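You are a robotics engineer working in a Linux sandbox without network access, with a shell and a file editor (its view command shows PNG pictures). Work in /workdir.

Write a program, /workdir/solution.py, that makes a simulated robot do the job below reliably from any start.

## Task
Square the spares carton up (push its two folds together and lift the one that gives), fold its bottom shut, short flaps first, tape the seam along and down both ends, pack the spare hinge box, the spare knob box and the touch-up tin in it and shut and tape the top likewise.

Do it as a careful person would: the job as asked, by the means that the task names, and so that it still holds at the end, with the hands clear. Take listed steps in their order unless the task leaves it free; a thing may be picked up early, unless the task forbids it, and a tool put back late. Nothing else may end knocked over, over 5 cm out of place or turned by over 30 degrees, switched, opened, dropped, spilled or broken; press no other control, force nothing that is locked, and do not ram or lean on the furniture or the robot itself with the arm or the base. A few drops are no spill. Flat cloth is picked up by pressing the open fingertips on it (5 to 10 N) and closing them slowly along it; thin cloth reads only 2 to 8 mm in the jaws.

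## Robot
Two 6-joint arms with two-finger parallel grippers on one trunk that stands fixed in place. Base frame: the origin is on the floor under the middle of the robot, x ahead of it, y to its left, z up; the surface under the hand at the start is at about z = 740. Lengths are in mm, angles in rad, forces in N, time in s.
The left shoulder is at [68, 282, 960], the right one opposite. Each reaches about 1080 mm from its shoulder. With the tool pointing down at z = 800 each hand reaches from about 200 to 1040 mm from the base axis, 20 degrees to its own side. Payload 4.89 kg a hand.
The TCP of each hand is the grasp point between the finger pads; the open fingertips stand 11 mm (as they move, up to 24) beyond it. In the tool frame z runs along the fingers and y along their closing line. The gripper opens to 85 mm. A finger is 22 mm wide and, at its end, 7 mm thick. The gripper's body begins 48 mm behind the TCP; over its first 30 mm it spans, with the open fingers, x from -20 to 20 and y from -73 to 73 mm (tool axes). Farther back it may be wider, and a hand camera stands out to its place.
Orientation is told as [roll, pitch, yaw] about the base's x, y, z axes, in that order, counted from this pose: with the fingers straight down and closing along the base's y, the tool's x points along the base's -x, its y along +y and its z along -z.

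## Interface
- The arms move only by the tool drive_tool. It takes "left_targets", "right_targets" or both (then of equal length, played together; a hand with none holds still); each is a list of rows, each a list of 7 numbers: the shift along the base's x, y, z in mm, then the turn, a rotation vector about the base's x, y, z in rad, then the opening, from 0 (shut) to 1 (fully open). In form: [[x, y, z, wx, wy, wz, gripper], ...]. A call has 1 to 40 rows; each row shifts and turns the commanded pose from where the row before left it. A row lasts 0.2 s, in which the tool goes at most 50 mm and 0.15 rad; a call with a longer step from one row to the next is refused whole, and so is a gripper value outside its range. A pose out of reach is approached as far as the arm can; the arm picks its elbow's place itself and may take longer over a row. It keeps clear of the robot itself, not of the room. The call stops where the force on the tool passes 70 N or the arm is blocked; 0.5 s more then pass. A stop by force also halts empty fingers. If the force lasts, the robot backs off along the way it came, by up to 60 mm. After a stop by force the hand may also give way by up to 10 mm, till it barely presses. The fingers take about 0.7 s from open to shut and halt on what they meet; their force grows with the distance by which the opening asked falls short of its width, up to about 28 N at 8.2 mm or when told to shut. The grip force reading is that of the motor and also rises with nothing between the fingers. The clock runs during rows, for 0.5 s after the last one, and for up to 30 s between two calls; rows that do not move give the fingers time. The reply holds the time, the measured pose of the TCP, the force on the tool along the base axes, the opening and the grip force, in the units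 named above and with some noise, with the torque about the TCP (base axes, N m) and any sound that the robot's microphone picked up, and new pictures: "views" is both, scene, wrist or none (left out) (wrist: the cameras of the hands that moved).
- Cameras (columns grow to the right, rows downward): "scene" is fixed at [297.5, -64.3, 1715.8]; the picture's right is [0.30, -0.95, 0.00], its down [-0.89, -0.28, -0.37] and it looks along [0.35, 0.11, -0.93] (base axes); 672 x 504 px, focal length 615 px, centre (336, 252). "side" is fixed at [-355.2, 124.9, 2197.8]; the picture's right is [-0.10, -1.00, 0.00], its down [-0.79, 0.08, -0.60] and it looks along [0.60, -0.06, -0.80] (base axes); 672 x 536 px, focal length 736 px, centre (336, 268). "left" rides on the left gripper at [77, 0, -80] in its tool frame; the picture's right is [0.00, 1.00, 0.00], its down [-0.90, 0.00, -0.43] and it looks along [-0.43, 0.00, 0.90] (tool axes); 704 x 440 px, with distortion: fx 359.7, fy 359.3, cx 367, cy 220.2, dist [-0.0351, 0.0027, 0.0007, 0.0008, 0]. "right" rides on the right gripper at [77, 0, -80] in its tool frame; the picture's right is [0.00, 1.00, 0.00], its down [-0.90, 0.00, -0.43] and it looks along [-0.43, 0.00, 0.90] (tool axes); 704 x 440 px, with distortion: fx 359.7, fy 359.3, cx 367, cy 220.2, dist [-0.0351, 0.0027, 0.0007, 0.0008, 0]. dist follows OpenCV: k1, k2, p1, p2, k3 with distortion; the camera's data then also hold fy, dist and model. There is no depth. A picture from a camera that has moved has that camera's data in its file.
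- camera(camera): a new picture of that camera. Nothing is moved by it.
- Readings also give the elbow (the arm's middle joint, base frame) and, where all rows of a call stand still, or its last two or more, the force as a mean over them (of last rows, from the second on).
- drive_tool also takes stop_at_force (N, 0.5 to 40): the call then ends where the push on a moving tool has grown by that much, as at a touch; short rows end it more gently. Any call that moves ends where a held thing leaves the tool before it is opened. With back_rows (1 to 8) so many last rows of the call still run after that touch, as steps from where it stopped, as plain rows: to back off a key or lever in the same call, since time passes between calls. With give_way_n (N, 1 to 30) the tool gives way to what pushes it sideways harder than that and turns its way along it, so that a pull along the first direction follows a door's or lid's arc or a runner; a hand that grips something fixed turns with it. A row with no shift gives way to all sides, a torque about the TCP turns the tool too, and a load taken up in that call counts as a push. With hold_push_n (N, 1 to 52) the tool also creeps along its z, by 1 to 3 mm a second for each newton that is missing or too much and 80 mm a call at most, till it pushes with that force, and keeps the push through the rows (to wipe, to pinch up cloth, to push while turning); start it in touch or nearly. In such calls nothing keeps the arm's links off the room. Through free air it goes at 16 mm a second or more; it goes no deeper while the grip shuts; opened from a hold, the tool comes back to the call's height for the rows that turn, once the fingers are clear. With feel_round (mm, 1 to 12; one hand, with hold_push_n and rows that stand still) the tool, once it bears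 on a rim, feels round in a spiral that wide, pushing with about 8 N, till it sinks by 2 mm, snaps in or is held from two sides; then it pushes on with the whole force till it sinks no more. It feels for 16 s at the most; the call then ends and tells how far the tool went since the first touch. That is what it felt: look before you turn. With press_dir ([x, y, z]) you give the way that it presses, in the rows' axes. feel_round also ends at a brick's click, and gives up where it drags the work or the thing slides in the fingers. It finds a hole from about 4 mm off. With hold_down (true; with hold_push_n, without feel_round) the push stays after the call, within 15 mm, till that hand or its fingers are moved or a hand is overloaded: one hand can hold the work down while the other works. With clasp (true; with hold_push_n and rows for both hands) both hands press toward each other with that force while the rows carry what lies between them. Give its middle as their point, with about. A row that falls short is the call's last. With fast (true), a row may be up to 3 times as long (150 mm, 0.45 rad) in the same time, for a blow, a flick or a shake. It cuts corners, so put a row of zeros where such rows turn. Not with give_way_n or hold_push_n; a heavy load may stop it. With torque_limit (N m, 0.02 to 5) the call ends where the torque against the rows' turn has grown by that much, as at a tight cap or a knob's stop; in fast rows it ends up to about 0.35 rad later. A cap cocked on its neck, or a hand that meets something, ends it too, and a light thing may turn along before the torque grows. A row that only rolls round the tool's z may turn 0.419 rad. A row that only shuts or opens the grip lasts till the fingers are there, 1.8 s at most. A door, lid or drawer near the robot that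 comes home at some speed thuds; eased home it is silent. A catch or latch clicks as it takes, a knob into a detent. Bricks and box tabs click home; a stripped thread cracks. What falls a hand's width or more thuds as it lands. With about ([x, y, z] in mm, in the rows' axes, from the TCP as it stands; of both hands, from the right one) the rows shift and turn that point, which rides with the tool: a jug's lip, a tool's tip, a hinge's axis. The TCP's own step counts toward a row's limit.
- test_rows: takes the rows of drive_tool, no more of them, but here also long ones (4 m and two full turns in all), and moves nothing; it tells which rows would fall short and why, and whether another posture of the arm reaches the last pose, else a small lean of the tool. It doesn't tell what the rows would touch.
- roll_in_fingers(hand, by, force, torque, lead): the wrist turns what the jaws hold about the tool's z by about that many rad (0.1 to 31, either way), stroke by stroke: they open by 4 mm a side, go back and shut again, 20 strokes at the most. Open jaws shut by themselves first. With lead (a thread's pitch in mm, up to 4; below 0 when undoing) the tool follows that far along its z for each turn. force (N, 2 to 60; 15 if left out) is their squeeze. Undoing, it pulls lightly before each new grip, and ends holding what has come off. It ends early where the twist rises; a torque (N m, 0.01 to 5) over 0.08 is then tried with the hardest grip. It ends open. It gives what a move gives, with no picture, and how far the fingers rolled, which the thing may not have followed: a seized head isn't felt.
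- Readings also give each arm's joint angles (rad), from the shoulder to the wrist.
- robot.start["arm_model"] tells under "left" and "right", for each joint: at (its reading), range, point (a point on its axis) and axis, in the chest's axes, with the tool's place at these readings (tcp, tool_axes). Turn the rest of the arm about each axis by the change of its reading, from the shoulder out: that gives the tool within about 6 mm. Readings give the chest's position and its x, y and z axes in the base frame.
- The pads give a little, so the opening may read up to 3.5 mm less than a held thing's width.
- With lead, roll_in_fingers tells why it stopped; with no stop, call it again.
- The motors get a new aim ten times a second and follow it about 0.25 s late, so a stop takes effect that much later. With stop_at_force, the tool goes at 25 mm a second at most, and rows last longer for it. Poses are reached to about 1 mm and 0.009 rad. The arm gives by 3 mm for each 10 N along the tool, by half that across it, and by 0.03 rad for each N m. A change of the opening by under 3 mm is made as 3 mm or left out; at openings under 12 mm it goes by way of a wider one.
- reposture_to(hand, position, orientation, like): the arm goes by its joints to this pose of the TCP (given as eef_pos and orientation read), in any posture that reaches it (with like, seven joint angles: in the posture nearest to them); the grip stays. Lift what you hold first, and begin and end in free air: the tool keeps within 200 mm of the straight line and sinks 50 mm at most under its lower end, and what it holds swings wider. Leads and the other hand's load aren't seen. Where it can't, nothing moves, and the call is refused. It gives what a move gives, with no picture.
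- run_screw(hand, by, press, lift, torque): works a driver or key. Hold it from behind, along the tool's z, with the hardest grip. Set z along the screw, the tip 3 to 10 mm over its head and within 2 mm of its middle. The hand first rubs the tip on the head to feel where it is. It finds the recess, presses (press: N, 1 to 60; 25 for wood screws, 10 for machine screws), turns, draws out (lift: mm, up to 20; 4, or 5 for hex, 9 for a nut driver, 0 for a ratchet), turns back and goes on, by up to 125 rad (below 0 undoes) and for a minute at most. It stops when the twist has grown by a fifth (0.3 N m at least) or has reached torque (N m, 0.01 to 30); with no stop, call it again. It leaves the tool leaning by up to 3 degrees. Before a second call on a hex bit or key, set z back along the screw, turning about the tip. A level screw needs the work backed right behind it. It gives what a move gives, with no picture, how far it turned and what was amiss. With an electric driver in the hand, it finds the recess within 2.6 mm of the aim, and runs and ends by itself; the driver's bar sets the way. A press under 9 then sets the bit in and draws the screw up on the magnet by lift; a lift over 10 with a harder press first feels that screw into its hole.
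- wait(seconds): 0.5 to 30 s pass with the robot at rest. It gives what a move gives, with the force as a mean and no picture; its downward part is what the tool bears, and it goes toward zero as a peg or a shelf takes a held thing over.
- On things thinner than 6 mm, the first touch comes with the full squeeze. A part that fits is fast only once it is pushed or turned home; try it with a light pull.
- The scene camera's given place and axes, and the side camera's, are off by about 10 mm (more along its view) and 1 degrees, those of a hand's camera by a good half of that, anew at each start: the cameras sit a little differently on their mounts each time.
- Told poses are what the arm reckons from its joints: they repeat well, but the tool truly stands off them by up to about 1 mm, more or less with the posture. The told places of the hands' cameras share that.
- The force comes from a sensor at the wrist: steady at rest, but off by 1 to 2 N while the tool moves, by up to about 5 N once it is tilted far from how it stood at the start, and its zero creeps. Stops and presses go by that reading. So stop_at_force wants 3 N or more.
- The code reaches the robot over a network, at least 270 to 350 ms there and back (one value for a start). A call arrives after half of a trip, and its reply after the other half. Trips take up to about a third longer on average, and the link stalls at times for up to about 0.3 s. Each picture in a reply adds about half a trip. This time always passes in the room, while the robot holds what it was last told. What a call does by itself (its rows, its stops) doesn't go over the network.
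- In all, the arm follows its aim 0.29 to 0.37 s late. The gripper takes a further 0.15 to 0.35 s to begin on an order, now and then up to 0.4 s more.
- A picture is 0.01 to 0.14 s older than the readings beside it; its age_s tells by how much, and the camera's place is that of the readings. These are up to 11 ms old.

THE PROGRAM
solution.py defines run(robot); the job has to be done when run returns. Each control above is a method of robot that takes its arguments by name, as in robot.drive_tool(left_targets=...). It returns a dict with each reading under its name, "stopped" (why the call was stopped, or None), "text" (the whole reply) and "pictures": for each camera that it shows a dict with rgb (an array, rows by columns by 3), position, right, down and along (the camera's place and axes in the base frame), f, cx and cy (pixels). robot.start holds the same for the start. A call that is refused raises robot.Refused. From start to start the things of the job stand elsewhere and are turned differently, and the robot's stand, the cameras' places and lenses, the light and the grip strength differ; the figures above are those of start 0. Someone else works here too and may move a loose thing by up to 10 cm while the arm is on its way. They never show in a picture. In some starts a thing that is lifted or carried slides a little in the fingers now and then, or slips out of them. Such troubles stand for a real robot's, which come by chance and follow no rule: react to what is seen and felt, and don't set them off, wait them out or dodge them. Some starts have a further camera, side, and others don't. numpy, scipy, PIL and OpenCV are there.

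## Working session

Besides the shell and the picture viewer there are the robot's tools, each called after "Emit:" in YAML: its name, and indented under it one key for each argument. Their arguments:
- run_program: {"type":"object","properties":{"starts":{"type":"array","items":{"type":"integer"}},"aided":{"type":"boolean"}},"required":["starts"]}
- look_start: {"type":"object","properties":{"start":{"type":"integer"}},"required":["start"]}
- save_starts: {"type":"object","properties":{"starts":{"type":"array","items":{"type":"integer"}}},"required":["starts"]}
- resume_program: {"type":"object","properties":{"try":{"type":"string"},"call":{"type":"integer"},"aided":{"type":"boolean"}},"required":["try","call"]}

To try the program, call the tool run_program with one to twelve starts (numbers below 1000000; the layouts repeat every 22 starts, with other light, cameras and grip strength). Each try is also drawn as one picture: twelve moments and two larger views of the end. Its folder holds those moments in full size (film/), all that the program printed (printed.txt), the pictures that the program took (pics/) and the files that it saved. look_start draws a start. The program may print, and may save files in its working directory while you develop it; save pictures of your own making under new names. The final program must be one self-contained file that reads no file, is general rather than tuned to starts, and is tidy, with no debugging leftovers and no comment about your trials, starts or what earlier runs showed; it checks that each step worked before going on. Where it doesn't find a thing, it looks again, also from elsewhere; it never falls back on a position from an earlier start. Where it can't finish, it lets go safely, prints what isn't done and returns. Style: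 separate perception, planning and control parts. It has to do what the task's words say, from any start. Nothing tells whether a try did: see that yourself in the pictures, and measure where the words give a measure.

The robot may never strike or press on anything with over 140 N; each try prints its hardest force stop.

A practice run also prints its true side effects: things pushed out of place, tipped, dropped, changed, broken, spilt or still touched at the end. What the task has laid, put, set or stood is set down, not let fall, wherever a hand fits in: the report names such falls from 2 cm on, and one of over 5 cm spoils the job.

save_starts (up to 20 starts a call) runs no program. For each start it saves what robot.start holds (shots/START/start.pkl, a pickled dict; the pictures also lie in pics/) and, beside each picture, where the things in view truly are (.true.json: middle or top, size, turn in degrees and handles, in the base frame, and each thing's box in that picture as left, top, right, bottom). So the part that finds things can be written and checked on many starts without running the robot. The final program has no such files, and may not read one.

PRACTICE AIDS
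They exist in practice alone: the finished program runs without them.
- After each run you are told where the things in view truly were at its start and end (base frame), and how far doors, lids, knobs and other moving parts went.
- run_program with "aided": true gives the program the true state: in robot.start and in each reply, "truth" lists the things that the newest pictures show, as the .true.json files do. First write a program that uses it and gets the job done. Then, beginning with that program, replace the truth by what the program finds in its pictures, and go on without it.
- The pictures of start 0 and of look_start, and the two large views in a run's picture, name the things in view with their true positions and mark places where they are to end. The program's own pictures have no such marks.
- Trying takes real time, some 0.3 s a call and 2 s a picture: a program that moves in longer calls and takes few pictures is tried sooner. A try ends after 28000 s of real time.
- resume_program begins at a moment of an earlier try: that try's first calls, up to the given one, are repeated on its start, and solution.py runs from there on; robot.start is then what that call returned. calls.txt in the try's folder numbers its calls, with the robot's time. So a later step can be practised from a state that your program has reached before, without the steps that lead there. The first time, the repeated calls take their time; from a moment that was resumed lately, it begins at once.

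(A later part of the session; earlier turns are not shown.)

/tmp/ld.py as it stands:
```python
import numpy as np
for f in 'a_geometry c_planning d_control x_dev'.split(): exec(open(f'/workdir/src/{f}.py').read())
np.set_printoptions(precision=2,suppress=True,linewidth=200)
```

```bash
cd /workdir && cat src/e_job.py
```

```text
# ======================================================================================
# The job: looking round
# ======================================================================================

class Scout:
    """Takes the cameras to where they are needed, and keeps track of where things are."""

    def __init__(self, arms, eyes):
        self.arms, self.eyes = arms, eyes
        self.table = None
        self.places = {}  # thing -> site at which it was last seen or left
        self.lost = {}  # thing -> point near which it lies in an unknown pose, or None
        self.packed = set()
        self.carton_form, self.carton_forms = None, ()  # as it was last seen, and as it might have been then
        self.carton_look = None  # the last look at the opened carton, and the arms' reply at that time

    def note(self, thing, site, foot=0.0):
        self.places[thing] = site
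        self.arms.blocks[thing] = thing_block(thing, flat_pose(thing, site, foot))
        self.lost.pop(thing, None)

    def note_packed(self, item, *place):
        self.note(item, *place or packing_place(self.places[CARTON], item))
        self.packed.add(item)

    def forget(self, thing):
        self.places.pop(thing, None)
        self.arms.blocks.pop(thing, None)
        self.packed.discard(thing)

    def lose(self, thing, point):
        """Notes that a thing lies somehow near a point, and that the items put away there may have been knocked."""
        self.forget(thing)
        knocked = {item: self.places[item].origin for item in ITEMS[::-1]
                   if item in self.places and self.places[item].distance(Site(point, 0)) < 200
                   and (self.carton_form is UPRIGHT_OPEN or item not in self.packed)}
        self.lost = {thing: point} | knocked | self.lost | {thing: point}

    def over_carton(self, point, margin=0.0):
        block = self.arms.blocks.get(CARTON)
        return bool(block) and (np.abs((point - block.middle) @ block.R) < block.half + margin)[:2].all()

    def in_carton(self, point, margin=0.0):
        return self.carton_form is UPRIGHT_OPEN and self.over_carton(point, margin)

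    def blocks_but(self, *things):
        return [block for name, block in self.arms.blocks.items() if name not in (*things, "table")]

    def boards_but(self, thing):
        """The same blocks, but with the opened carton as separate walls and flaps."""
        if not self.carton_form:
            return self.blocks_but(thing)
        return self.blocks_but(thing, CARTON) + carton_boards(self.places[CARTON], self.carton_form)

    def set_table(self, table):
        self.table = table
        self.arms.blocks.update(furniture(table), table=table_block(table))

    def look_down(self, hand, *how):
        """A view from over a point, with the other hand out of the way; the arguments are those of overhead_poses."""
        self.arms.rest(other_hand(hand))
        self.arms.travel({hand: first_free(hand, overhead_poses(hand, *how), self.arms.blocks.values())})
        return self.eyes.view(hand)

    def lookout_views(self, hand):
        """Views from above of one part of the table after another."""
        for along, back in LOOKOUTS[hand]:
            yield self.look_down(hand, self.table.at(along, back), 440, self.table.e2)

    def oblique_views(self, hand):
        for pose in calibration_poses(hand, self.table):
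            if pose_clearance({hand: pose}, self.arms.blocks.values()) >= 20:
                self.arms.travel({hand: pose})
                yield self.eyes.view(hand)

    def views_all_round(self):
        """The lookouts' views, and oblique ones."""
        overhead, oblique = [], []
        for hand in HANDS:
            overhead += self.lookout_views(hand)
            oblique += self.oblique_views(hand)
        return overhead, oblique

    def find_table(self):
        """The table's near corner, roughly, from the first two cameras that agree on it."""
        def views():
            yield self.eyes.view("scene")
            yield self.look_down("left", AHEAD.at(60, 60), 500, -X)
            self.arms.rest()
            yield from (self.eyes.view(camera) for camera in self.eyes.fixed_cameras[1:])
            yield self.look_down("right", AHEAD.at(160, 0), 500, Y)

        seen = []
        for view in views():
            sighting = locate([view], TABLE_SHAPE, AHEAD, 250, rad(12))
            trace_table(sighting)
            if sighting.score >= TABLE_SHAPE.enough:
                if any(sighting.site.is_near(other, 60, 4) for other in seen):
                    return sighting.site
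                seen.append(sighting.site)
        raise Trouble("the table's corner was not found")

    def survey(self):
        """Finds the table, calibrates the hands' cameras, and notes roughly where everything lies."""
        self.arms.move({hand: pose.moved(Z * max(0, 1150 - pose.p[2])) for hand, pose in self.arms.aim.items()})
        self.arms.rest()
        self.set_table(self.find_table())
        corner = self.look_down("left", self.table.at(60, 60), 500, -X)
        overhead, oblique = self.views_all_round()
        corner, *views = self.eyes.calibrate([corner] + overhead + oblique)
        table, score = locate([corner], TABLE_SHAPE, self.table, 40, rad(3))
        trace_table(Sighting(table, score))
        if score < TABLE_SHAPE.enough:
            raise Trouble("the table's corner is not where it seemed to be")
        self.set_table(table)
        leaflet, score = locate(views, LEAFLET_SHAPE, table.shifted(450, 480), (80, 60), rad(10))
        trace_leaflet(leaflet, score)
        if score >= LEAFLET_SHAPE.enough:
            self.arms.blocks.update(leaflet_blocks(leaflet, (6, 8)))
        for thing in (*ITEMS, GUN, CARTON):
            sighting = max((search(view, thing, self.table) for view in views[:len(overhead)]),
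                           key=lambda sighting: sighting.score)
            trace_seen("survey", thing, sighting)
            if sighting.score >= FAINT * SHAPES[thing].enough:
                self.note(thing, sighting.site)
        for thing in BODIES.keys() - self.places.keys():
            self.lost[thing] = self.rough_place(thing, views)

    def rough_place(self, thing, views):
        """Where on the whole table a thing seems to lie, in whatever pose; or None."""
        pose, score = BodyFit(thing, views, self.boards_but(thing)).find(self.table.at(400, 300), 700)
        trace_body("rough", thing, pose, score)
        return pose.p if score >= BODY_SEEN / 2 else None

    def views_round(self, thing, point):
        """Views of a point from four sides; into the carton they are steep enough to show its floor."""
        frame, (height, along, across) = self.table, (430, 170, 130) if thing is GUN else (290, 230, 200)
        if self.in_carton(point):
            frame, (height, along, across) = self.places[CARTON], (max(height, 320), 160, 85)
        views = []
        for aside in (frame.e1 * along, frame.e2 * across, -frame.e1 * along, -frame.e2 * across):
            with contextlib.suppress(Trouble):
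                views.append(self.look_down(thing.hand, point, height, frame.e2, aside))
        return views

    def inspect(self, thing):
        """The pose of a lost thing, looked for near where it was lost and then everywhere."""
        def focus(point, margin=0.0):
            return self.places[CARTON].at(0, 0, 20) if self.in_carton(point, margin) else point

        def guesses(point):
            if point is not None:
                point = Site(point, 0).at(0, 0, 20)
                yield focus(point, 60)
                yield point
            point = self.rough_place(thing, sum(self.views_all_round(), []))
            if point is not None:
                yield focus(point)

        for point in guesses(self.lost[thing]):
            for _ in range(3):
                pose, score = BodyFit(thing, self.views_round(thing, point), self.boards_but(thing)).find(point, 300)
                trace_body("inspect", thing, pose, score)
                if score < BODY_SEEN / 2:
                    break
                if score >= BODY_SEEN and np.linalg.norm(focus(pose.p) - point) < 70:
                    self.arms.blocks[thing], self.lost[thing] = thing_block(thing, pose), pose.p
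                    return pose
                point = focus(pose.p)
        raise Trouble(f"the {thing.name} was not found")

    def guesses(self, thing):
        """Where a thing may be: where it was last, then wherever it seems to be from one lookout after another."""
        if thing in self.places:
            yield self.places[thing]
        self.forget(thing)
        for view in itertools.chain(*map(self.lookout_views, HANDS[::-1] if thing is GUN else HANDS)):
            sighting = search(view, thing, self.table)
            trace_seen("lookout", thing, sighting)
            if sighting.score >= FAINT * SHAPES[thing].enough:
                yield sighting.site

    def approach(self, thing, hover):
        """Takes the hand to the pose hover(site) at a thing and looks, until the thing is where the hand expects it."""
        hand, last = thing.hand, self.places.get(thing)
        self.arms.rest(other_hand(hand))
        for site in self.guesses(thing):
            for _ in range(4):
                self.note(thing, site)
                pose = hover(site)
                if pose_clearance({hand: pose}, self.blocks_but(thing)) < TIGHT:
                    break
                self.arms.travel({hand: pose})
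                site = self.look_closely(thing, site)
                if site is None:
                    break
                wanted = hover(site)
                if np.linalg.norm(wanted.p - pose.p) < 15 and np.linalg.norm(turn_between(pose.R, wanted.R)) < 0.15:
                    return site
        self.forget(thing)
        if thing in BODIES:
            self.lost[thing] = last and last.origin
        raise Trouble(f"the {thing.name} was not found lying flat and free")

    def look_closely(self, thing, near):
        """The site of a thing that lies flat under its hand's camera, or None."""
        site, score = sighting = locate([self.eyes.view(thing.hand)], SHAPES[thing], near, 110, SWINGS[thing])
        trace_seen("close", thing, sighting)
        if score < SHAPES[thing].enough:
            return None
        self.note(thing, site)
        return site

    def sees_packed(self, item):
        """Whether the left hand's camera, from over the item's place in the carton, shows it standing there."""
        place, foot = packing_place(self.places[CARTON], item)
        site, score = sighting = locate([self.eyes.view("left")], SHAPES[item].lifted(foot), place, 30, SWINGS[item])
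        trace_seen("packed", item, sighting)
        return score >= SHAPES[item].enough and is_packed(item, flat_pose(item, site, foot), self.places[CARTON])

    def gun_sits_well(self):
        """Whether the tape gun is in the right hand as it was gripped."""
        return roller_shift(self.eyes.view("right"), self.arms.pose("right"), GUN_GRIP) < 16

    def observe_carton(self, forms, hands=HANDS):
        """Looks at the opened carton from its ends: the form that it has of those given, its site, and the views."""
        if self.carton_look and self.carton_look[0] is self.arms.reply and self.carton_look[1][0] in forms:
            return self.carton_look[1]
        site, tallest = self.places[CARTON], max(forms, key=lambda form: form.top)
        for higher in (0, 90, 0):
            self.arms.blocks[CARTON] = carton_block(site, tallest)
            blocks = self.arms.blocks.values()
            self.arms.travel({hand: first_free(hand, end_view_poses(hand, site, tallest, higher), blocks) for hand in hands})
            views = [self.eyes.view(hand) for hand in hands]
            form, sighting = locate_carton(views, forms, site)
            trace_carton(views, forms, site, form, sighting)
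            if sighting.score >= CARTON_SEEN:
                expected, site = site, sighting.site
                self.places[CARTON], self.arms.blocks[CARTON] = site, carton_block(site, form)
                self.carton_form, self.carton_forms = form, forms
                if site.is_near(expected, 35, 10):
                    self.carton_look = self.arms.reply, (form, site, views)
                    return form, site, views
        raise Trouble("the carton is not as it should be at this step")


# ======================================================================================
# The job: its steps
# ======================================================================================

ATTEMPTS = 5


class Job:
    """Each step first looks how far things have got, so that it can be begun again after trouble."""

    def __init__(self, robot):
        self.arms = Arms(robot)
        self.scout = Scout(self.arms, Eyes(robot))
        self.turning_site = self.taping_site = None
        self.held = None  # the thing in a hand
        self.gun_home = None
        self.gun_left_at = None  # where it was last seen at home; None while it is away
        self.staging = None  # the poses by which it was last turned upright
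        self.carton_opened = False

    def steps(self):
        yield "look round", self.look_round
        for count in range(len(ITEMS)):
            yield "clear the working space", lambda count=count: self.park_items(count + 1)
        yield "square the carton up", self.square_carton
        yield "stand it bottom up", lambda: self.roll_carton(TUBES, UPTURNED_OPEN)
        yield "fold its bottom shut", lambda: self.fold_flaps(UPTURNED_OPEN, UPTURNED_FOLDED)
        yield "tape its bottom", lambda: self.tape(UPTURNED_FOLDED, UPTURNED_SHUT)
        yield "turn it over", lambda: self.roll_carton((UPTURNED_SHUT,), ON_ITS_SIDE)
        yield "turn it over", lambda: self.roll_carton((ON_ITS_SIDE,), UPRIGHT_OPEN)
        for count, item in enumerate(ITEMS):
            yield f"pack the {item.name}", lambda count=count: self.pack_items(ITEMS[:count + 1])
        yield "fold its top shut", lambda: self.fold_flaps(UPRIGHT_OPEN, UPRIGHT_FOLDED)
        yield "tape its top", lambda: self.tape(UPRIGHT_FOLDED, UPRIGHT_SHUT)
        yield "take the hands clear", self.arms.rest

    def look_round(self):
        self.scout.survey()
        self.turning_site, self.taping_site = choose_sites(self.scout.table)

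    def grasp_for(self, item, site):
        return choose_grasp(item, site, self.scout.blocks_but(item), self.arms.aim["left"])

    def lift(self, thing, pose, height):
        """Lifts the gripped thing, whose middle has this pose."""
        self.held, hand = thing, thing.hand
        self.arms.loads[hand] = thing_balls(thing, self.arms.aim[hand].inverse().then(pose))
        self.scout.forget(thing)
        self.arms.shift(hand, Z * height, step=20)

    def take(self, item):
        def hover(site):
            return item_grasp_pose(self.grasp_for(item, site)[0], item, HOVER).opened(item_opening(item))

        place, _ = self.grasp_for(item, self.scout.approach(item, hover))
        try:
            grip_item(self.arms, item, place)
        except Trouble:
            self.scout.lose(item, place.origin)
            raise
        self.lift(item, flat_pose(item, place), CARRY_HEIGHT)

    def park_held_item(self):
        item, table = self.held, self.scout.table
        place = parking_place(table, item, self.scout.blocks_but(item))
        if not in_lane(table, self.arms.aim["left"].p):
            self.arms.carry("left", item_grasp_pose(table.shifted(PARKING_LANE, LANE_END, math.pi), item, CARRY_HEIGHT))
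        put_item(self.arms, item, place)
        if not self.scout.look_closely(item, place):
            raise Trouble(f"the {item.name} does not stand where it was put")
        self.held = None

    def park_items(self, count):
        """Moves items out of the working space until so many are parked: those first that the hand has room to take."""
        places, table = self.scout.places, self.scout.table
        for _ in ITEMS:
            waiting = {item: places[item] for item in ITEMS if not is_parked(table, places[item])}
            if len(ITEMS) - len(waiting) >= count:
                return
            self.take(max(waiting, key=lambda item: min(self.grasp_for(item, places[item])[1], 5)
                          - overpasses(table, item, waiting)))
            self.park_held_item()

    def square_carton(self):
        def hover(site):
            return first_free("left", overhead_poses("left", site.at(CARTON.middle, 0), 440, -site.e1),
                              self.arms.blocks.values())

        if self.carton_opened:
            try:
                return self.scout.observe_carton(TUBES)
            except Trouble:
                self.carton_opened, self.scout.carton_form = False, None
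        for _ in range(4):
            flat = self.scout.approach(CARTON, hover)
            if flat.is_near(self.turning_site, 12, 3):
                self.carton_opened = True
                square_up(self.arms, flat)
                return self.scout.observe_carton(TUBES)
            slide_flat(self.arms, flat, self.turning_site)
            self.scout.note(CARTON, self.turning_site)
        raise Trouble("the flat carton does not slide to its place")

    def bring_carton(self, forms, goal):
        """Looks at the carton and carries it to the goal if it is not there; returns its form and site."""
        for _ in range(3):
            form, site, _ = self.scout.observe_carton(forms)
            if site.is_near(goal, 20, 4) or form in TUBES:
                return form, site
            carry_carton(self.arms, site, goal, form)
            self.scout.places[CARTON] = goal
        raise Trouble("the carton does not stay at its place")

    def roll_carton(self, before, after):
        form, site = self.bring_carton((*before, after), self.turning_site)
        if form is not after:
            quarter_turn(self.arms, site, self.turning_site, form, after)
            self.scout.places[CARTON] = self.turning_site
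            if self.scout.observe_carton((form, after))[0] is not after:
                raise Trouble("the carton did not turn with the hands")

    def fold_flaps(self, before, after):
        form, site = self.bring_carton((before, after), self.taping_site)
        if form is before:
            fold_short_flaps(self.arms, site, form.middle)
            fold_long_flaps(self.arms, site, form.middle)
            if self.scout.observe_carton((before, after))[0] is not after:
                raise Trouble("the flaps are still open")

    def pack_items(self, items):
        for item in items:
            if item not in self.scout.packed:
                _, site = self.bring_carton((UPRIGHT_OPEN,), self.taping_site)
                self.take(item)
                pack_item(self.arms, item, *packing_way(self.scout.table, site, item, self.arms.aim["left"]))
                if not self.scout.sees_packed(item):
                    raise Trouble(f"the {item.name} is not seen at its place in the carton")
                self.held = None
                self.scout.note_packed(item)

    def take_gun(self):
        """Lifts the tape gun in the working grip, and tells where it lay."""
        def hover(site):
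            grasp = gun_grasp_pose(site)
            return (grasp if can_grasp(grasp) else gun_drag_pose(site)).backed(60).moved(Z * 70).opened(GUN_OPENING)

        for _ in range(3):
            gun = self.scout.approach(GUN, hover)
            if self.gun_home is None or (self.gun_left_at and not gun.is_near(self.gun_left_at, 25, 15)):
                self.gun_home = self.gun_left_at = gun  # where it was found, or where someone else has put it
            within_reach = can_grasp(gun_grasp_pose(gun))
            grip_handle(self.arms, gun_grasp_pose(gun) if within_reach else gun_drag_pose(gun))
            self.gun_left_at = None
            if within_reach:
                self.lift(GUN, flat_pose(GUN, gun), GUN_CARRY)
                return gun
            self.scout.note(GUN, drag_gun(self.arms, gun))
        raise Trouble("the tape gun stays out of reach")

    def note_gun(self, site):
        if self.gun_home and site.is_near(self.gun_home, 38, 22):
            self.gun_left_at = site

    def check_gun(self):
        if not self.scout.gun_sits_well():
            raise Slipped("the tape gun has slid in the fingers")

    def return_gun(self):
        upright, rest = not holds_gun_level(self.arms.aim["right"]), gun_rest(self.gun_home)
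        if upright:
            self.arms.carry("right", self.staging[1])
        if not self.scout.gun_sits_well():
            lay_gun_down(self.arms, Site(self.scout.table.at(*GUN_SPARE_PLACE), rest.yaw))
            raise Slipped("the tape gun has to be taken anew")
        if upright:
            self.arms.travel({"right": self.staging[0]})
        put_gun(self.arms, rest)
        site = self.scout.look_closely(GUN, rest)
        if site:
            self.held = None
            self.note_gun(site)
        if not self.gun_left_at:
            raise Trouble("the tape gun does not lie at its place")

    def bare_parts(self, before, after):
        """The names of the parts of the seam that are still to be taped."""
        self.bring_carton((before, after), self.taping_site)
        form, site, views = self.scout.observe_carton((before, after))
        return bare_stretches(views, site, form.middle) if form is after else ["the flaps"]

    def tape(self, before, after):
        if self.bare_parts(before, after):
            gun = self.take_gun()
            _, site, _ = self.scout.observe_carton((before, after), ["left"])
            if not site.is_near(self.taping_site, 25, 5):
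                raise Trouble("the carton has left its place")
            self.staging = staging_poses(self.scout.table, site, after.top, gun)
            hold_seam(self.arms, site, after.middle)
            self.arms.carry("right", self.staging[0])
            self.check_gun()
            free = raise_gun(self.arms, self.staging[1:])
            self.check_gun()
            tape_seam(self.arms, site, after.middle, free)
            self.arms.blocks[CARTON] = carton_block(site, after)
            self.return_gun()
            bare = self.bare_parts(before, after)
            if bare:
                raise Trouble("the tape is missing on " + " and ".join(bare))
        elif not self.gun_left_at:
            self.take_gun()
            self.return_gun()

    def set_right(self, thing, pose):
        """Notes where a lost thing lies if it can stay so; else moves it to a better place or pose, to be seen again."""
        scout, site = self.scout, site_under(pose)
        inside = thing in ITEMS and scout.in_carton(pose.p)
        if inside and is_packed(thing, pose, scout.places[CARTON]):
            for item in (HINGE_BOX, KNOB_BOX) if thing is KNOB_BOX else (thing,):  # the one shows that the other bears it
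                scout.note_packed(item)
            return
        flat = angle_between(pose.R[:, 2], Z) < rad(8) and foot_height(thing, pose) < 6 and not scout.over_carton(pose.p)
        blocks, boards = scout.blocks_but(thing), scout.boards_but(thing)
        if not (flat and can_take(thing, site, blocks)) and self.move_fallen(thing, pose, blocks, boards):
            return
        if flat:
            scout.note(thing, site)
            if thing is GUN:
                self.note_gun(site)
        elif inside:
            scout.note_packed(thing, site, foot_height(thing, pose))
        else:
            raise Trouble(f"the {thing.name} lies where the hand cannot take it")

    def move_fallen(self, thing, pose, blocks, boards):
        """Lifts a fallen thing into a better pose, or else slides it to where it has more room; tells whether it could."""
        near = gun_rest(self.gun_home) if thing is GUN and self.gun_home else site_under(pose)
        spots = spare_spots(thing, self.scout.table, near, blocks)
        rescue = next(filter(None, (plan_rescue(thing, pose, spots, blocks, boards, moves) for moves in (1, 2, 3))), None)
        trace_rescue(thing, pose, None, rescue)
        if rescue:
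            self.lift(thing, pose, grip_fallen(self.arms, thing.hand, rescue))
            put_fallen(self.arms, thing.hand, rescue.release)
            self.held, self.scout.lost[thing] = None, self.arms.released_at
            return True
        way = plan_drag(thing, pose, self.scout.table, blocks, boards)
        trace_drag(thing, way)
        if way:
            drag_fallen(self.arms, thing.hand, *way)
            self.scout.lost[thing] = way[-1].p
        return bool(way)

    def recover(self):
        """Finds the lost things, and sees to it that they lie where and how the steps can take them."""
        if self.scout.lost and self.scout.carton_form:
            with contextlib.suppress(Trouble):
                self.scout.observe_carton(self.scout.carton_forms, ["left"])
        for _ in range(10):
            if not self.scout.lost:
                return
            thing = next(iter(self.scout.lost))
            self.set_right(thing, self.scout.inspect(thing))
        raise Trouble("a fallen thing does not stay as it is put")

    def tidy_up(self, in_its_place):
        """After trouble: takes the hands out of the work and sets down what they hold, in its place or anywhere."""
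        self.arms.draw_back()
        if self.arms.loads:
            if not in_its_place or self.held in self.scout.lost:
                put_anywhere(self.arms, self.held.hand)
            elif self.held is GUN:
                self.return_gun()
            else:
                self.park_held_item()
        if self.held:
            self.scout.lose(self.held, self.arms.released_at)
            self.held = None

    def attempt(self, name, step):
        """Tells whether a step got done within a few attempts."""
        attempts = ATTEMPTS
        while attempts > 0:
            try:
                self.recover()
                step()
                return True
            except (Trouble, self.arms.robot.Refused) as trouble:
                print(f"Trouble in the step '{name}': {trouble}.")
                attempts -= 0.3 if isinstance(trouble, Slipped) else 1.0  # a slip says little about the next attempt
            for in_its_place in (True, False, False):
                try:
                    self.tidy_up(in_its_place)
                    break
                except (Trouble, self.arms.robot.Refused) as trouble:
                    print(f"Trouble in letting go: {trouble}.")
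            else:
                return False
        return False

    def give_up(self):
        """Leaves the hands empty and clear, as far as that can be done."""
        with contextlib.suppress(Trouble, self.arms.robot.Refused):
            self.tidy_up(in_its_place=False)
            self.arms.rest()


def run(robot):
    job = Job(robot)
    steps = list(job.steps())
    for index, (name, step) in enumerate(steps):
        if not job.attempt(name, step):
            job.give_up()
            print("Not done: " + ", ".join(dict.fromkeys(name for name, _ in steps[index:-1] or steps[-1:])) + ".")
            return
    print("The carton is packed, shut and taped.")
```

```bash
cd /workdir && cat src/a_geometry.py; cat dev/ld.py; cat src/x_dev.py
```

```text
"""Square a flat carton up, shut and tape its bottom, pack three things, shut and tape its top.

The file has five parts: geometry, perception, planning, control and the job itself.
Lengths are in mm, forces in N, and angles in rad unless a name or comment says degrees.
"""
import contextlib
import functools
import itertools
import math
from typing import NamedTuple, Optional

import cv2
import numpy as np
from scipy.optimize import least_squares
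from scipy.spatial.transform import Rotation

# ======================================================================================
# Geometry
# ======================================================================================

X, Y, Z = np.eye(3)
HANDS = ("left", "right")
TABLE_Z = 740.0
TOOL_DOWN = np.diag([-1.0, 1.0, -1.0])  # the tool's axes at orientation [0, 0, 0]
rad, deg = math.radians, math.degrees

# The carton, measured between its creases.
LENGTH, WIDTH, BOARD = 240.0, 170.0, 3.5
SHORT_CREASE, LONG_CREASE = 47.0, 51.0  # from the middle of the walls
FLAP = 85.0
HALF_OPEN = LONG_CREASE + FLAP  # from the middle of the walls to the edge of an open flap
HALF_SHUT = LONG_CREASE + BOARD  # ... to the outside of a shut one
HALF_WIDE = WIDTH / 2 + BOARD

# The tape gun, from its middle: x from the handle to the nose, z up as it lies on its side.
ROLLER, ROLLER_RADIUS = np.array([141.5, -50.5, 0.0]), 12.0
ROLL, ROLL_RADIUS, ROLL_HEIGHT = np.array([36.6, 10.0, 0.0]), 54.0, 54.0
HANDLE, HANDLE_WIDTH = np.array([-56.0, -16.5, 0.0]), 23.3
GUN_STANDING = -np.array([0.769, 0.639, 0.0])  # which way is up when it stands on its roll and its roller

LEAFLET = np.array([210.0, 96.0, 265.0])  # it stands like a tent: half its width, half its spread, its height


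class Thing(NamedTuple):
    """Something that lies loose on the table."""
    name: str
    length: float
    width: float
    height: float
    middle: float = 0.0  # how far its middle lies along its length from its frame's origin
    hand: str = "left"  # the hand that deals with it


HINGE_BOX = Thing("spare hinge box", 100.0, 54.0, 40.0)
KNOB_BOX = Thing("spare knob box", 85.0, 52.0, 40.0)
TIN = Thing("touch-up tin", 52.0, 52.0, 42.0)
ITEMS = (HINGE_BOX, KNOB_BOX, TIN)
GUN = Thing("tape gun", 307.0, 125.0, 58.0, hand="right")
CARTON = Thing("carton", LENGTH + WIDTH, 2 * HALF_OPEN, 12.0, WIDTH / 2)  # as it lies flat


class Form(NamedTuple):
    """How the opened carton is at one stage of the job. Angles are in degrees."""
    middle: float  # the height of the middle of its walls
    top: float
    upper: tuple = (0, 0)  # how far the short and the long flaps are bent in
    lower: tuple = (0, 0)
    lying: bool = False  # on a long wall, with the upper flaps toward the robot
    skew: float = 90.0  # between its walls


SPRUNG, SHUT = (90, 46), (90, 90)
TUBES = tuple(Form(HALF_WIDE, 7 + WIDTH * math.sin(rad(skew)), lying=True, skew=skew) for skew in range(40, 80, 5))
UPTURNED_OPEN = Form(HALF_OPEN, 2 * HALF_OPEN)
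UPTURNED_FOLDED = UPTURNED_OPEN._replace(upper=SPRUNG)
UPTURNED_SHUT = Form(HALF_OPEN, HALF_OPEN + HALF_SHUT, upper=SHUT)
ON_ITS_SIDE = Form(HALF_WIDE, 2 * HALF_WIDE, lower=SHUT, lying=True)
UPRIGHT_OPEN = Form(HALF_SHUT, HALF_SHUT + HALF_OPEN, lower=SHUT)
UPRIGHT_FOLDED = UPRIGHT_OPEN._replace(upper=SPRUNG)
UPRIGHT_SHUT = Form(HALF_SHUT, 2 * HALF_SHUT, SHUT, SHUT)


class Trouble(Exception):
    """A step did not work."""


def other_hand(hand):
    return HANDS[1 - HANDS.index(hand)]


def unit(v):
    v = np.asarray(v, float)
    return v / np.linalg.norm(v)


def turn(axis, angle):
    return turn_by(unit(axis) * angle)


def turn_by(vector):
    return Rotation.from_rotvec(vector).as_matrix()


def turn_between(R_from, R_to):
    """The rotation vector that takes one orientation to another."""
    return Rotation.from_matrix(R_to @ R_from.T).as_rotvec()


def turn_onto(a, b):
    """The shortest turn that takes one direction to another."""
    return Rotation.align_vectors([b], [a])[0].as_matrix()


def angle_between(a, b):
    return math.acos(np.clip(unit(a) @ unit(b), -1, 1))


def axes(z, x):
    """The orientation with this z axis, and its x axis as near to the given one as can be."""
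    z = unit(z)
    x = unit(x - z * (x @ z))
    return np.column_stack([x, np.cross(z, x), z])


def wrap(angle, period=2 * math.pi):
    return (angle + period / 2) % period - period / 2


class Pose(NamedTuple):
    """A tool's or thing's place and axes, and the opening of a tool's fingers (None: as it is)."""
    p: np.ndarray
    R: np.ndarray
    g: Optional[float] = None

    def moved(self, shift):
        return self._replace(p=self.p + shift)

    def at_height(self, z):
        return self.moved(Z * (z - self.p[2]))

    def backed(self, distance):
        return self.moved(-self.R[:, 2] * distance)

    def opened(self, g):
        return self._replace(g=g)

    def then(self, inner):
        """A pose given in this pose's frame, in the frame that this one is given in."""
        return Pose(self.p + self.R @ inner.p, self.R @ inner.R, inner.g)

    def inverse(self):
        return Pose(-self.p @ self.R, self.R.T)


class Site:
    """A frame on the table top. e1 points along its yaw, e2 to the left of that."""

    def __init__(self, origin, yaw):
        self.origin = np.array([origin[0], origin[1], TABLE_Z])
        self.yaw = float(yaw)
        self.e1 = np.array([math.cos(yaw), math.sin(yaw), 0.0])
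        self.e2 = np.cross(Z, self.e1)
        self.R = np.column_stack([self.e1, self.e2, Z])

    def at(self, a, b, z=0.0):
        return self.origin + self.e1 * a + self.e2 * b + Z * z

    def world(self, points):
        return self.origin + np.asarray(points, float) @ self.R.T

    def local(self, points):
        return (np.asarray(points, float) - self.origin) @ self.R

    def shifted(self, a, b, yaw=0.0):
        return Site(self.at(a, b), self.yaw + yaw)

    def towards(self, other, share):
        return Site(self.origin + (other.origin - self.origin) * share,
                    self.yaw + wrap(other.yaw - self.yaw) * share)

    def distance(self, other):
        return float(np.linalg.norm(self.origin - other.origin))

    def is_near(self, other, distance, degrees):
        return self.distance(other) <= distance and abs(wrap(self.yaw - other.yaw)) <= rad(degrees)


def flat_pose(thing, site, foot=0.0):
    """The pose of a thing's middle as it lies flat at a site, this high over the table."""
    return Pose(site.at(thing.middle, 0, foot + thing.height / 2), site.R)


def site_under(pose):
    return Site(pose.p, math.atan2(pose.R[1, 0], pose.R[0, 0]))


class Block(NamedTuple):
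    """A box to keep clear of."""
    middle: np.ndarray
    R: np.ndarray
    half: np.ndarray

    @staticmethod
    def on(site, low, high):
        low, high = np.array(low, float), np.array(high, float)
        return Block(site.world((low + high) / 2), site.R, (high - low) / 2)

    def gap(self, spheres):
        d = np.abs((spheres[:, :3] - self.middle) @ self.R) - self.half
        outside = np.linalg.norm(np.maximum(d, 0), axis=1) + np.minimum(d.max(axis=1), 0)
        return float((outside - spheres[:, 3]).min())

    def depths(self, eye, rays):
        """How far each ray from a point goes before it meets the box; infinite if it passes."""
        walls = (np.outer((-1, 1), self.half)[:, None] - (eye - self.middle) @ self.R) / (rays @ self.R + 1e-9)
        near, far = walls.min(axis=0).max(axis=1), walls.max(axis=0).min(axis=1)
        return np.where((0 < near) & (near < far), near, np.inf)


def carton_panels(form):
    """The outer faces of the carton's walls and flaps in its site's frame, four corners each."""
    foot = np.array([[-LENGTH, -WIDTH, 0], [LENGTH, -WIDTH, 0]]) / 2
    corners = np.vstack([foot, foot[::-1] + turn(Z, rad(form.skew)) @ X * WIDTH])
    panels = []
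    for side, (a, b) in enumerate(zip(corners, np.roll(corners, -1, axis=0))):
        along = unit(b - a)
        out, crease = np.cross(along, Z), SHORT_CREASE if side % 2 else LONG_CREASE
        ends = np.array([a - along * 2, b + along * 2]) + out * BOARD
        panels.append([*(ends - Z * crease), *(ends[::-1] + Z * crease)])
        for up, bends in ((Z, form.upper), (-Z, form.lower)):
            bend = rad(bends[1 - side % 2])
            root = np.array([a, b]) + up * crease + (out * math.cos(bend) + up * math.sin(bend)) * BOARD
            panels.append([*root, *(root[::-1] + (up * math.cos(bend) - out * math.sin(bend)) * FLAP)])
    roll = turn(X, math.pi / 2) if form.lying else np.eye(3)
    return np.array(panels) @ roll.T + Z * form.middle


import numpy as np
for f in 'a_geometry b_perception c_planning d_control e_job x_dev'.split(): exec(compile(open(f'/workdir/src/{f}.py').read(),f,'exec'))
np.set_printoptions(precision=2,suppress=True,linewidth=200)
exec(open('/workdir/dev/logs.py').read())
def ortho(view,site,z,w,h,res):
    i,j=np.meshgrid(np.arange(w)-w/2+.5,np.arange(h)-h/2+.5); P=site.world(np.dstack([i*res,-j*res,np.full(i.shape,z)]))
    return np.nan_to_num(view.sample(view.rgb.astype(np.float32),P)).astype(np.uint8)
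def truth_of(L):
    T={}
    for e in L:
        for t in e['truth']: T[t['name']]=t
    return T
def tsite(t): return Site(t['centre'],rad(t['yaw']))
def ttable(T): return Site(Site(T['red tape gun']['centre'],rad(-45)).at(-820,-207),rad(-45))
def err(found,true,period=2*math.pi):
    s,sc=found; d=true.local(s.origin); return '%5.1f %5.1f %5.1f s%.2f'%(d[0],d[1],deg(wrap(s.yaw-true.yaw,period)),sc)

np.set_printoptions(precision=1,suppress=True,linewidth=200)
import pickle,time,base64,traceback
TRUTH={}; JOB=[None]; LOG=[]; STATE=None; FIRST=0; LAST=99; OUT=[]; SAVE=True; NCALL=[0]; PEEK=False
def say(*a):
    OUT.append(' '.join(str(x) for x in a))
def note(rep):
    for t in rep.get('truth') or []: TRUTH[t['name']]=t
    return rep.get('truth') or []
def cur_site():
    return JOB[0].scout.places.get(CARTON) if JOB[0] else None
def flaps(ts):
    o=[]
    for t in sorted(ts,key=lambda t:t['name']):
        if 'now' in t and 'carton' in t['name']:
            k=''.join(w[0] for w in t['name'].replace('spares carton','').split())
            if k not in('bw','rw') and abs(t['now'])>1.5: o.append(k+'=%.0f'%t['now'])
    return ' '.join(o)
def trace(tag,arms,truth=False):
    s=cur_site(); R=s.R if s else np.eye(3); x=''
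    if truth and PEEK: x=flaps(note(arms.robot.camera(camera='scene')))
    say(' ',tag,'#%d'%NCALL[0],*[f"|{h[0]} F{arms.force(h)@R} w{arms.width(h):.1f}" for h in HANDS],x)
def note_roll(r): say('    roll',r.station.place,'%.0f'%r.station.tilt,r.offset,r.force(),'#%d'%NCALL[0],HEARD[0]); HEARD[0]=''
HEARD=['']
def trace_tape(name,d): say('    tape',name,(np.nan_to_num(d).max(axis=0)*100).astype(int) if d else None)
TN={'tape gun':'red tape gun','carton':'spares carton'}
def trace_table(s): say('table',s.site.origin[:2],'%.1f s%.2f'%(deg(s.site.yaw),s.score))
def trace_seen(tag,thing,s):
    t=TRUTH.get(TN.get(thing.name,thing.name)); x=''
    if t and s: tr=Site(t['centre'],rad(t['yaw'])); x='err %s %.1f z%.0f t%s'%(tr.local(s.site.origin)[:2],deg(wrap(s.site.yaw-tr.yaw)) if thing is not TIN else 0,t['centre'][2]-740,t['tilt'])
    if s: say(' ',tag,thing.name,s.site.origin[:2],'%.0f s%.2f'%(deg(s.site.yaw),s.score),x)
    if LOG: LOG[-1]['tag']=tag+' '+thing.name
def trace_body(tag,thing,pose,score):
    t=[t for t in LASTTRUTH if t['name']==TN.get(thing.name,thing.name)] or [TRUTH.get(TN.get(thing.name,thing.name))]; t=t[0]; tb=JOB[0].scout.table
    x='err %s truetilt %s yaw %s'%(pose.p-t['centre'],t['tilt'],t['yaw']) if t else ''
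    say(' ',tag,thing.name,'#%d'%NCALL[0],'table',tb.local(pose.p),'up',np.round(pose.R[2],2).tolist(),'yaw%.0f foot%.0f s%.2f'%(deg(site_under(pose).yaw),foot_height(thing,pose),score),x)
    if LOG: LOG[-1].update(tag=tag+' '+thing.name,pose=(pose.p,pose.R),boards=[tuple(b) for b in JOB[0].scout.boards_but(thing)])
def trace_rescue(thing,pose,flat,r):
    tb=JOB[0].scout.table
    if not r: return say('  no rescue; flat',flat)
    g=pose.inverse().then(r.way_in[-1]); rest=r.release.then(g.inverse())
    say('  rescue',thing.name,'grip',g.p,'z',np.round(g.R[:,2],2).tolist(),'lean%.0f w%.0f'%(deg(angle_between(r.way_in[-1].R[:,2],-Z)),r.width),'to',tb.local(rest.p),'up',np.round(rest.R[2],2).tolist(),'lean%.0f'%deg(angle_between(r.release.R[:,2],-Z)))
FORMS={v:k for k,v in list(globals().items()) if isinstance(v,Form)}
def trace_carton(views,forms,near,form,s):
    t=TRUTH.get('spares carton'); x=''
    if t: x='true %s y%.1f t%s '%(s.site.local(t['centre']),deg(wrap(rad(t['yaw'])-s.site.yaw,math.pi)),t['tilt'])+flaps(LASTTRUTH)
    say('  carton',FORMS.get(form,'tube%d'%form.skew),'#%d'%NCALL[0],near.local(s.site.origin)[:2],'%.1f s%.2f'%(deg(wrap(s.site.yaw-near.yaw)),s.score),x)
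    for e in LOG[-len(views):]: e.update(tag='carton',near=(near.origin,near.yaw),forms=[tuple(f) for f in forms],form=tuple(form),site=(s.site.origin,s.site.yaw))
LASTTRUTH=[]
class Spy:
    def __init__(s,robot): s.r=robot; s.start=robot.start; s.Refused=robot.Refused
    def drive_tool(s,**k):
        NCALL[0]+=1; r=s.r.drive_tool(**k)
        if r['stopped'] and 'as much as' not in r['stopped']: say('    STOP #%d'%NCALL[0],r['stopped'][:160],np.array(r['left_eef_pos']),np.array(r['right_eef_pos']),r['left_width'],r['right_width'],'t%.0f'%r['time_s'])
        h=str(r.get('heard') or ''); HEARD[0]+=h and h+' '
        if h.replace('rip','').replace('snap','').strip(', '): say('    HEARD #%d'%NCALL[0],h)
        return r
    def camera(s,camera):
        NCALL[0]+=1; r=s.r.camera(camera=camera); LASTTRUTH[:]=note(r); p=dict(r['pictures'][camera]); p['png']=cv2.imencode('.png',np.asarray(p.pop('rgb'))[:,:,::-1])[1]
        LOG.append(dict(tag='',n=NCALL[0],cam=camera,pic=p,truth=list(LASTTRUTH),error=JOB[0].scout.eyes.errors.get(camera,np.zeros(6)))); return r
def pack_site(s): return s and (s.origin[:2].tolist(),s.yaw)
def get_state(j):
    sc=j.scout; return dict(n=NCALL[0],leaf=LEAF[0],err={k:v.tolist() for k,v in sc.eyes.errors.items()},table=pack_site(sc.table),A=pack_site(j.turning_site),B=pack_site(j.taping_site),places={t.name:pack_site(s) for t,s in sc.places.items()},home=pack_site(j.gun_home),left=pack_site(j.gun_left_at),opened=j.carton_opened,packed=[t.name for t in sc.packed],form=FORMS.get(sc.carton_form),lost={t.name:p if p is None else list(p) for t,p in sc.lost.items()},g={h:j.arms.aim[h].g for h in HANDS})
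def set_state(j,d):
    sc=j.scout; U=lambda v:v and Site(*v); NCALL[0]=d['n']; sc.eyes.errors={k:np.array(v) for k,v in d['err'].items()}; sc.set_table(U(d['table'])); j.turning_site,j.taping_site=U(d['A']),U(d['B'])
    if d.get('leaf'): LEAF[0]=d['leaf']; j.arms.blocks.update(leaflet_blocks(U(d['leaf']),(6,8)))
    for t in (*ITEMS,GUN,CARTON):
        if t.name in d['places']: sc.note(t,U(d['places'][t.name]))
    if d.get('form'): sc.carton_form=globals()[d['form']]; sc.carton_forms=(sc.carton_form,); j.arms.blocks[CARTON]=carton_block(sc.places[CARTON],sc.carton_form)
    for t in (*ITEMS,GUN):
        if t.name in d.get('packed',()): sc.note_packed(t)
        if t.name in d.get('lost',()): sc.lost[t]=d['lost'][t.name] and np.array(d['lost'][t.name])
    j.gun_home,j.gun_left_at,j.carton_opened=U(d['home']),U(d['left']),d['opened']
def run(robot):
    note(robot.start); t0=time.time(); job=JOB[0]=Job(Spy(robot)); states={}; global print; P=print
    def print(*a): say('!!',*a); P(*a,'#%d'%NCALL[0])
    if STATE: set_state(job,STATE)
    steps=list(job.steps())
    try:
        for index,(name,step) in enumerate(steps):
            if not FIRST<=index<=LAST: continue
            if index: states[index]=get_state(job)
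            say('STEP',index,name,'#%d t%.0f real%.0f'%(NCALL[0],job.arms.reply['time_s'],time.time()-t0))
            if not job.attempt(name,step): P('GAVE UP at',index,name); break
            if index==0:
                say('errors',job.scout.eyes.errors['left']*(1,1,1,1e3,1e3,1e3),job.scout.eyes.errors['right']*(1,1,1,1e3,1e3,1e3))
                t=TRUTH.get('red tape gun'); say('table',job.scout.table.origin[:2],'%.1f'%deg(job.scout.table.yaw),t and job.scout.table.local(t['centre']),'A',job.turning_site.origin[:2],'%.0f'%deg(job.turning_site.yaw),'B',job.taping_site.origin[:2],'%.0f'%deg(job.taping_site.yaw))
        else: P('DONE')
    except Exception: P(traceback.format_exc()[-900:])
    finally:
        print=P; P('calls',NCALL[0],'real %.0f'%(time.time()-t0)); open('out.txt','w').write('\n'.join(OUT)+'\n'); pickle.dump(LOG,open('log.pkl','wb')); pickle.dump(states,open('states.pkl','wb'))
def trace_hand(b,hand):
    a=JOB[0] and JOB[0].arms; g=hand.then(GUN_GRIP.inverse()); t=[t for t in LASTTRUTH if 'gun' in t['name']]
    say('    in hand #%d'%NCALL[0],b,t and (t[0]['centre']-g.p)@g.R,t and '%.0f'%(t[0]['tilt']-deg(angle_between(g.R[:,2],Z))),a and a.reply['right_torque'],a and a.width('right'))
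    if LOG: LOG[-1].update(tag='in hand',hand=(hand.p,hand.R))
def trace_drag(thing,way): say('  drag',thing.name,way and (way[2].p-way[1].p)@JOB[0].scout.table.R)
def trace_leaflet(site,score):
    t=TRUTH.get('carton leaflet'); LEAF[:]=[pack_site(site)]; say('leaflet',JOB[0].scout.table.local(site.origin)[:2],'s%.2f'%score,t and site.local(t['centre'])[:2],t and '%.1f'%(t['yaw']-deg(site.yaw)))
LEAF=[None]
```

```bash
cd /workdir && cat dev/logs.py dev/pick.py; python3 dev/pick.py 2 1.0 049_start160:366 049_start169:450 049_start170:368 049_start160:374; grep -h "packed touch" runs/04[0-9]_start*/out.txt | awk '{print $0}' | sed 's/.*s\(0\.[0-9]*\).*/\1/' | sort | tr '\n' ' '
```

```text
import pickle,glob,cv2,numpy as np
def loadlog(p):
    L=pickle.load(open(p,'rb'))
    for e in L: e['pic']['rgb']=cv2.imdecode(e['pic']['png'],1)[:,:,::-1].copy()
    return L
def sheet(ims,cols,scale,out,labels=None):
    ims=[cv2.resize(i,None,fx=scale,fy=scale,interpolation=cv2.INTER_AREA if scale<1 else cv2.INTER_LINEAR) for i in ims]; h=max(i.shape[0] for i in ims); w=max(i.shape[1] for i in ims)
    S=np.zeros((h*((len(ims)+cols-1)//cols),w*cols,3),np.uint8)
    for k,i in enumerate(ims):
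        if i.ndim==2: i=np.dstack([i]*3)
        y,x=k//cols*h,k%cols*w; S[y:y+i.shape[0],x:x+i.shape[1]]=i[:,:,::-1]
        if labels: cv2.putText(S,str(labels[k]),(x+3,y+14),0,.45,(0,255,255),1)
    cv2.imwrite(out,S)
import sys; exec(open('/workdir/dev/ld.py').read())
# usage: pick.py cols scale RUN:n RUN:n ...
ims=[];names=[];cache={}
for a in sys.argv[3:]:
    r,n=a.split(':'); L=cache.setdefault(r,None) or loadlog(f'/workdir/runs/{r}/log.pkl'); cache[r]=L
    e=min(L,key=lambda e:abs(e['n']-int(n))); ims.append(cv2.resize(e['pic']['rgb'],(704,440))); names.append(f"{r[4:]} {e['n']} {e['cam']} {e['tag']}")
sheet(ims,int(sys.argv[1]),float(sys.argv[2]),'/workdir/v/a.png',names)
0.47 0.50 0.55 0.57 0.58 0.61 0.62 0.63 0.64 0.64 0.65 0.66 0.70 0.71 0.72 0.73 0.75 
```

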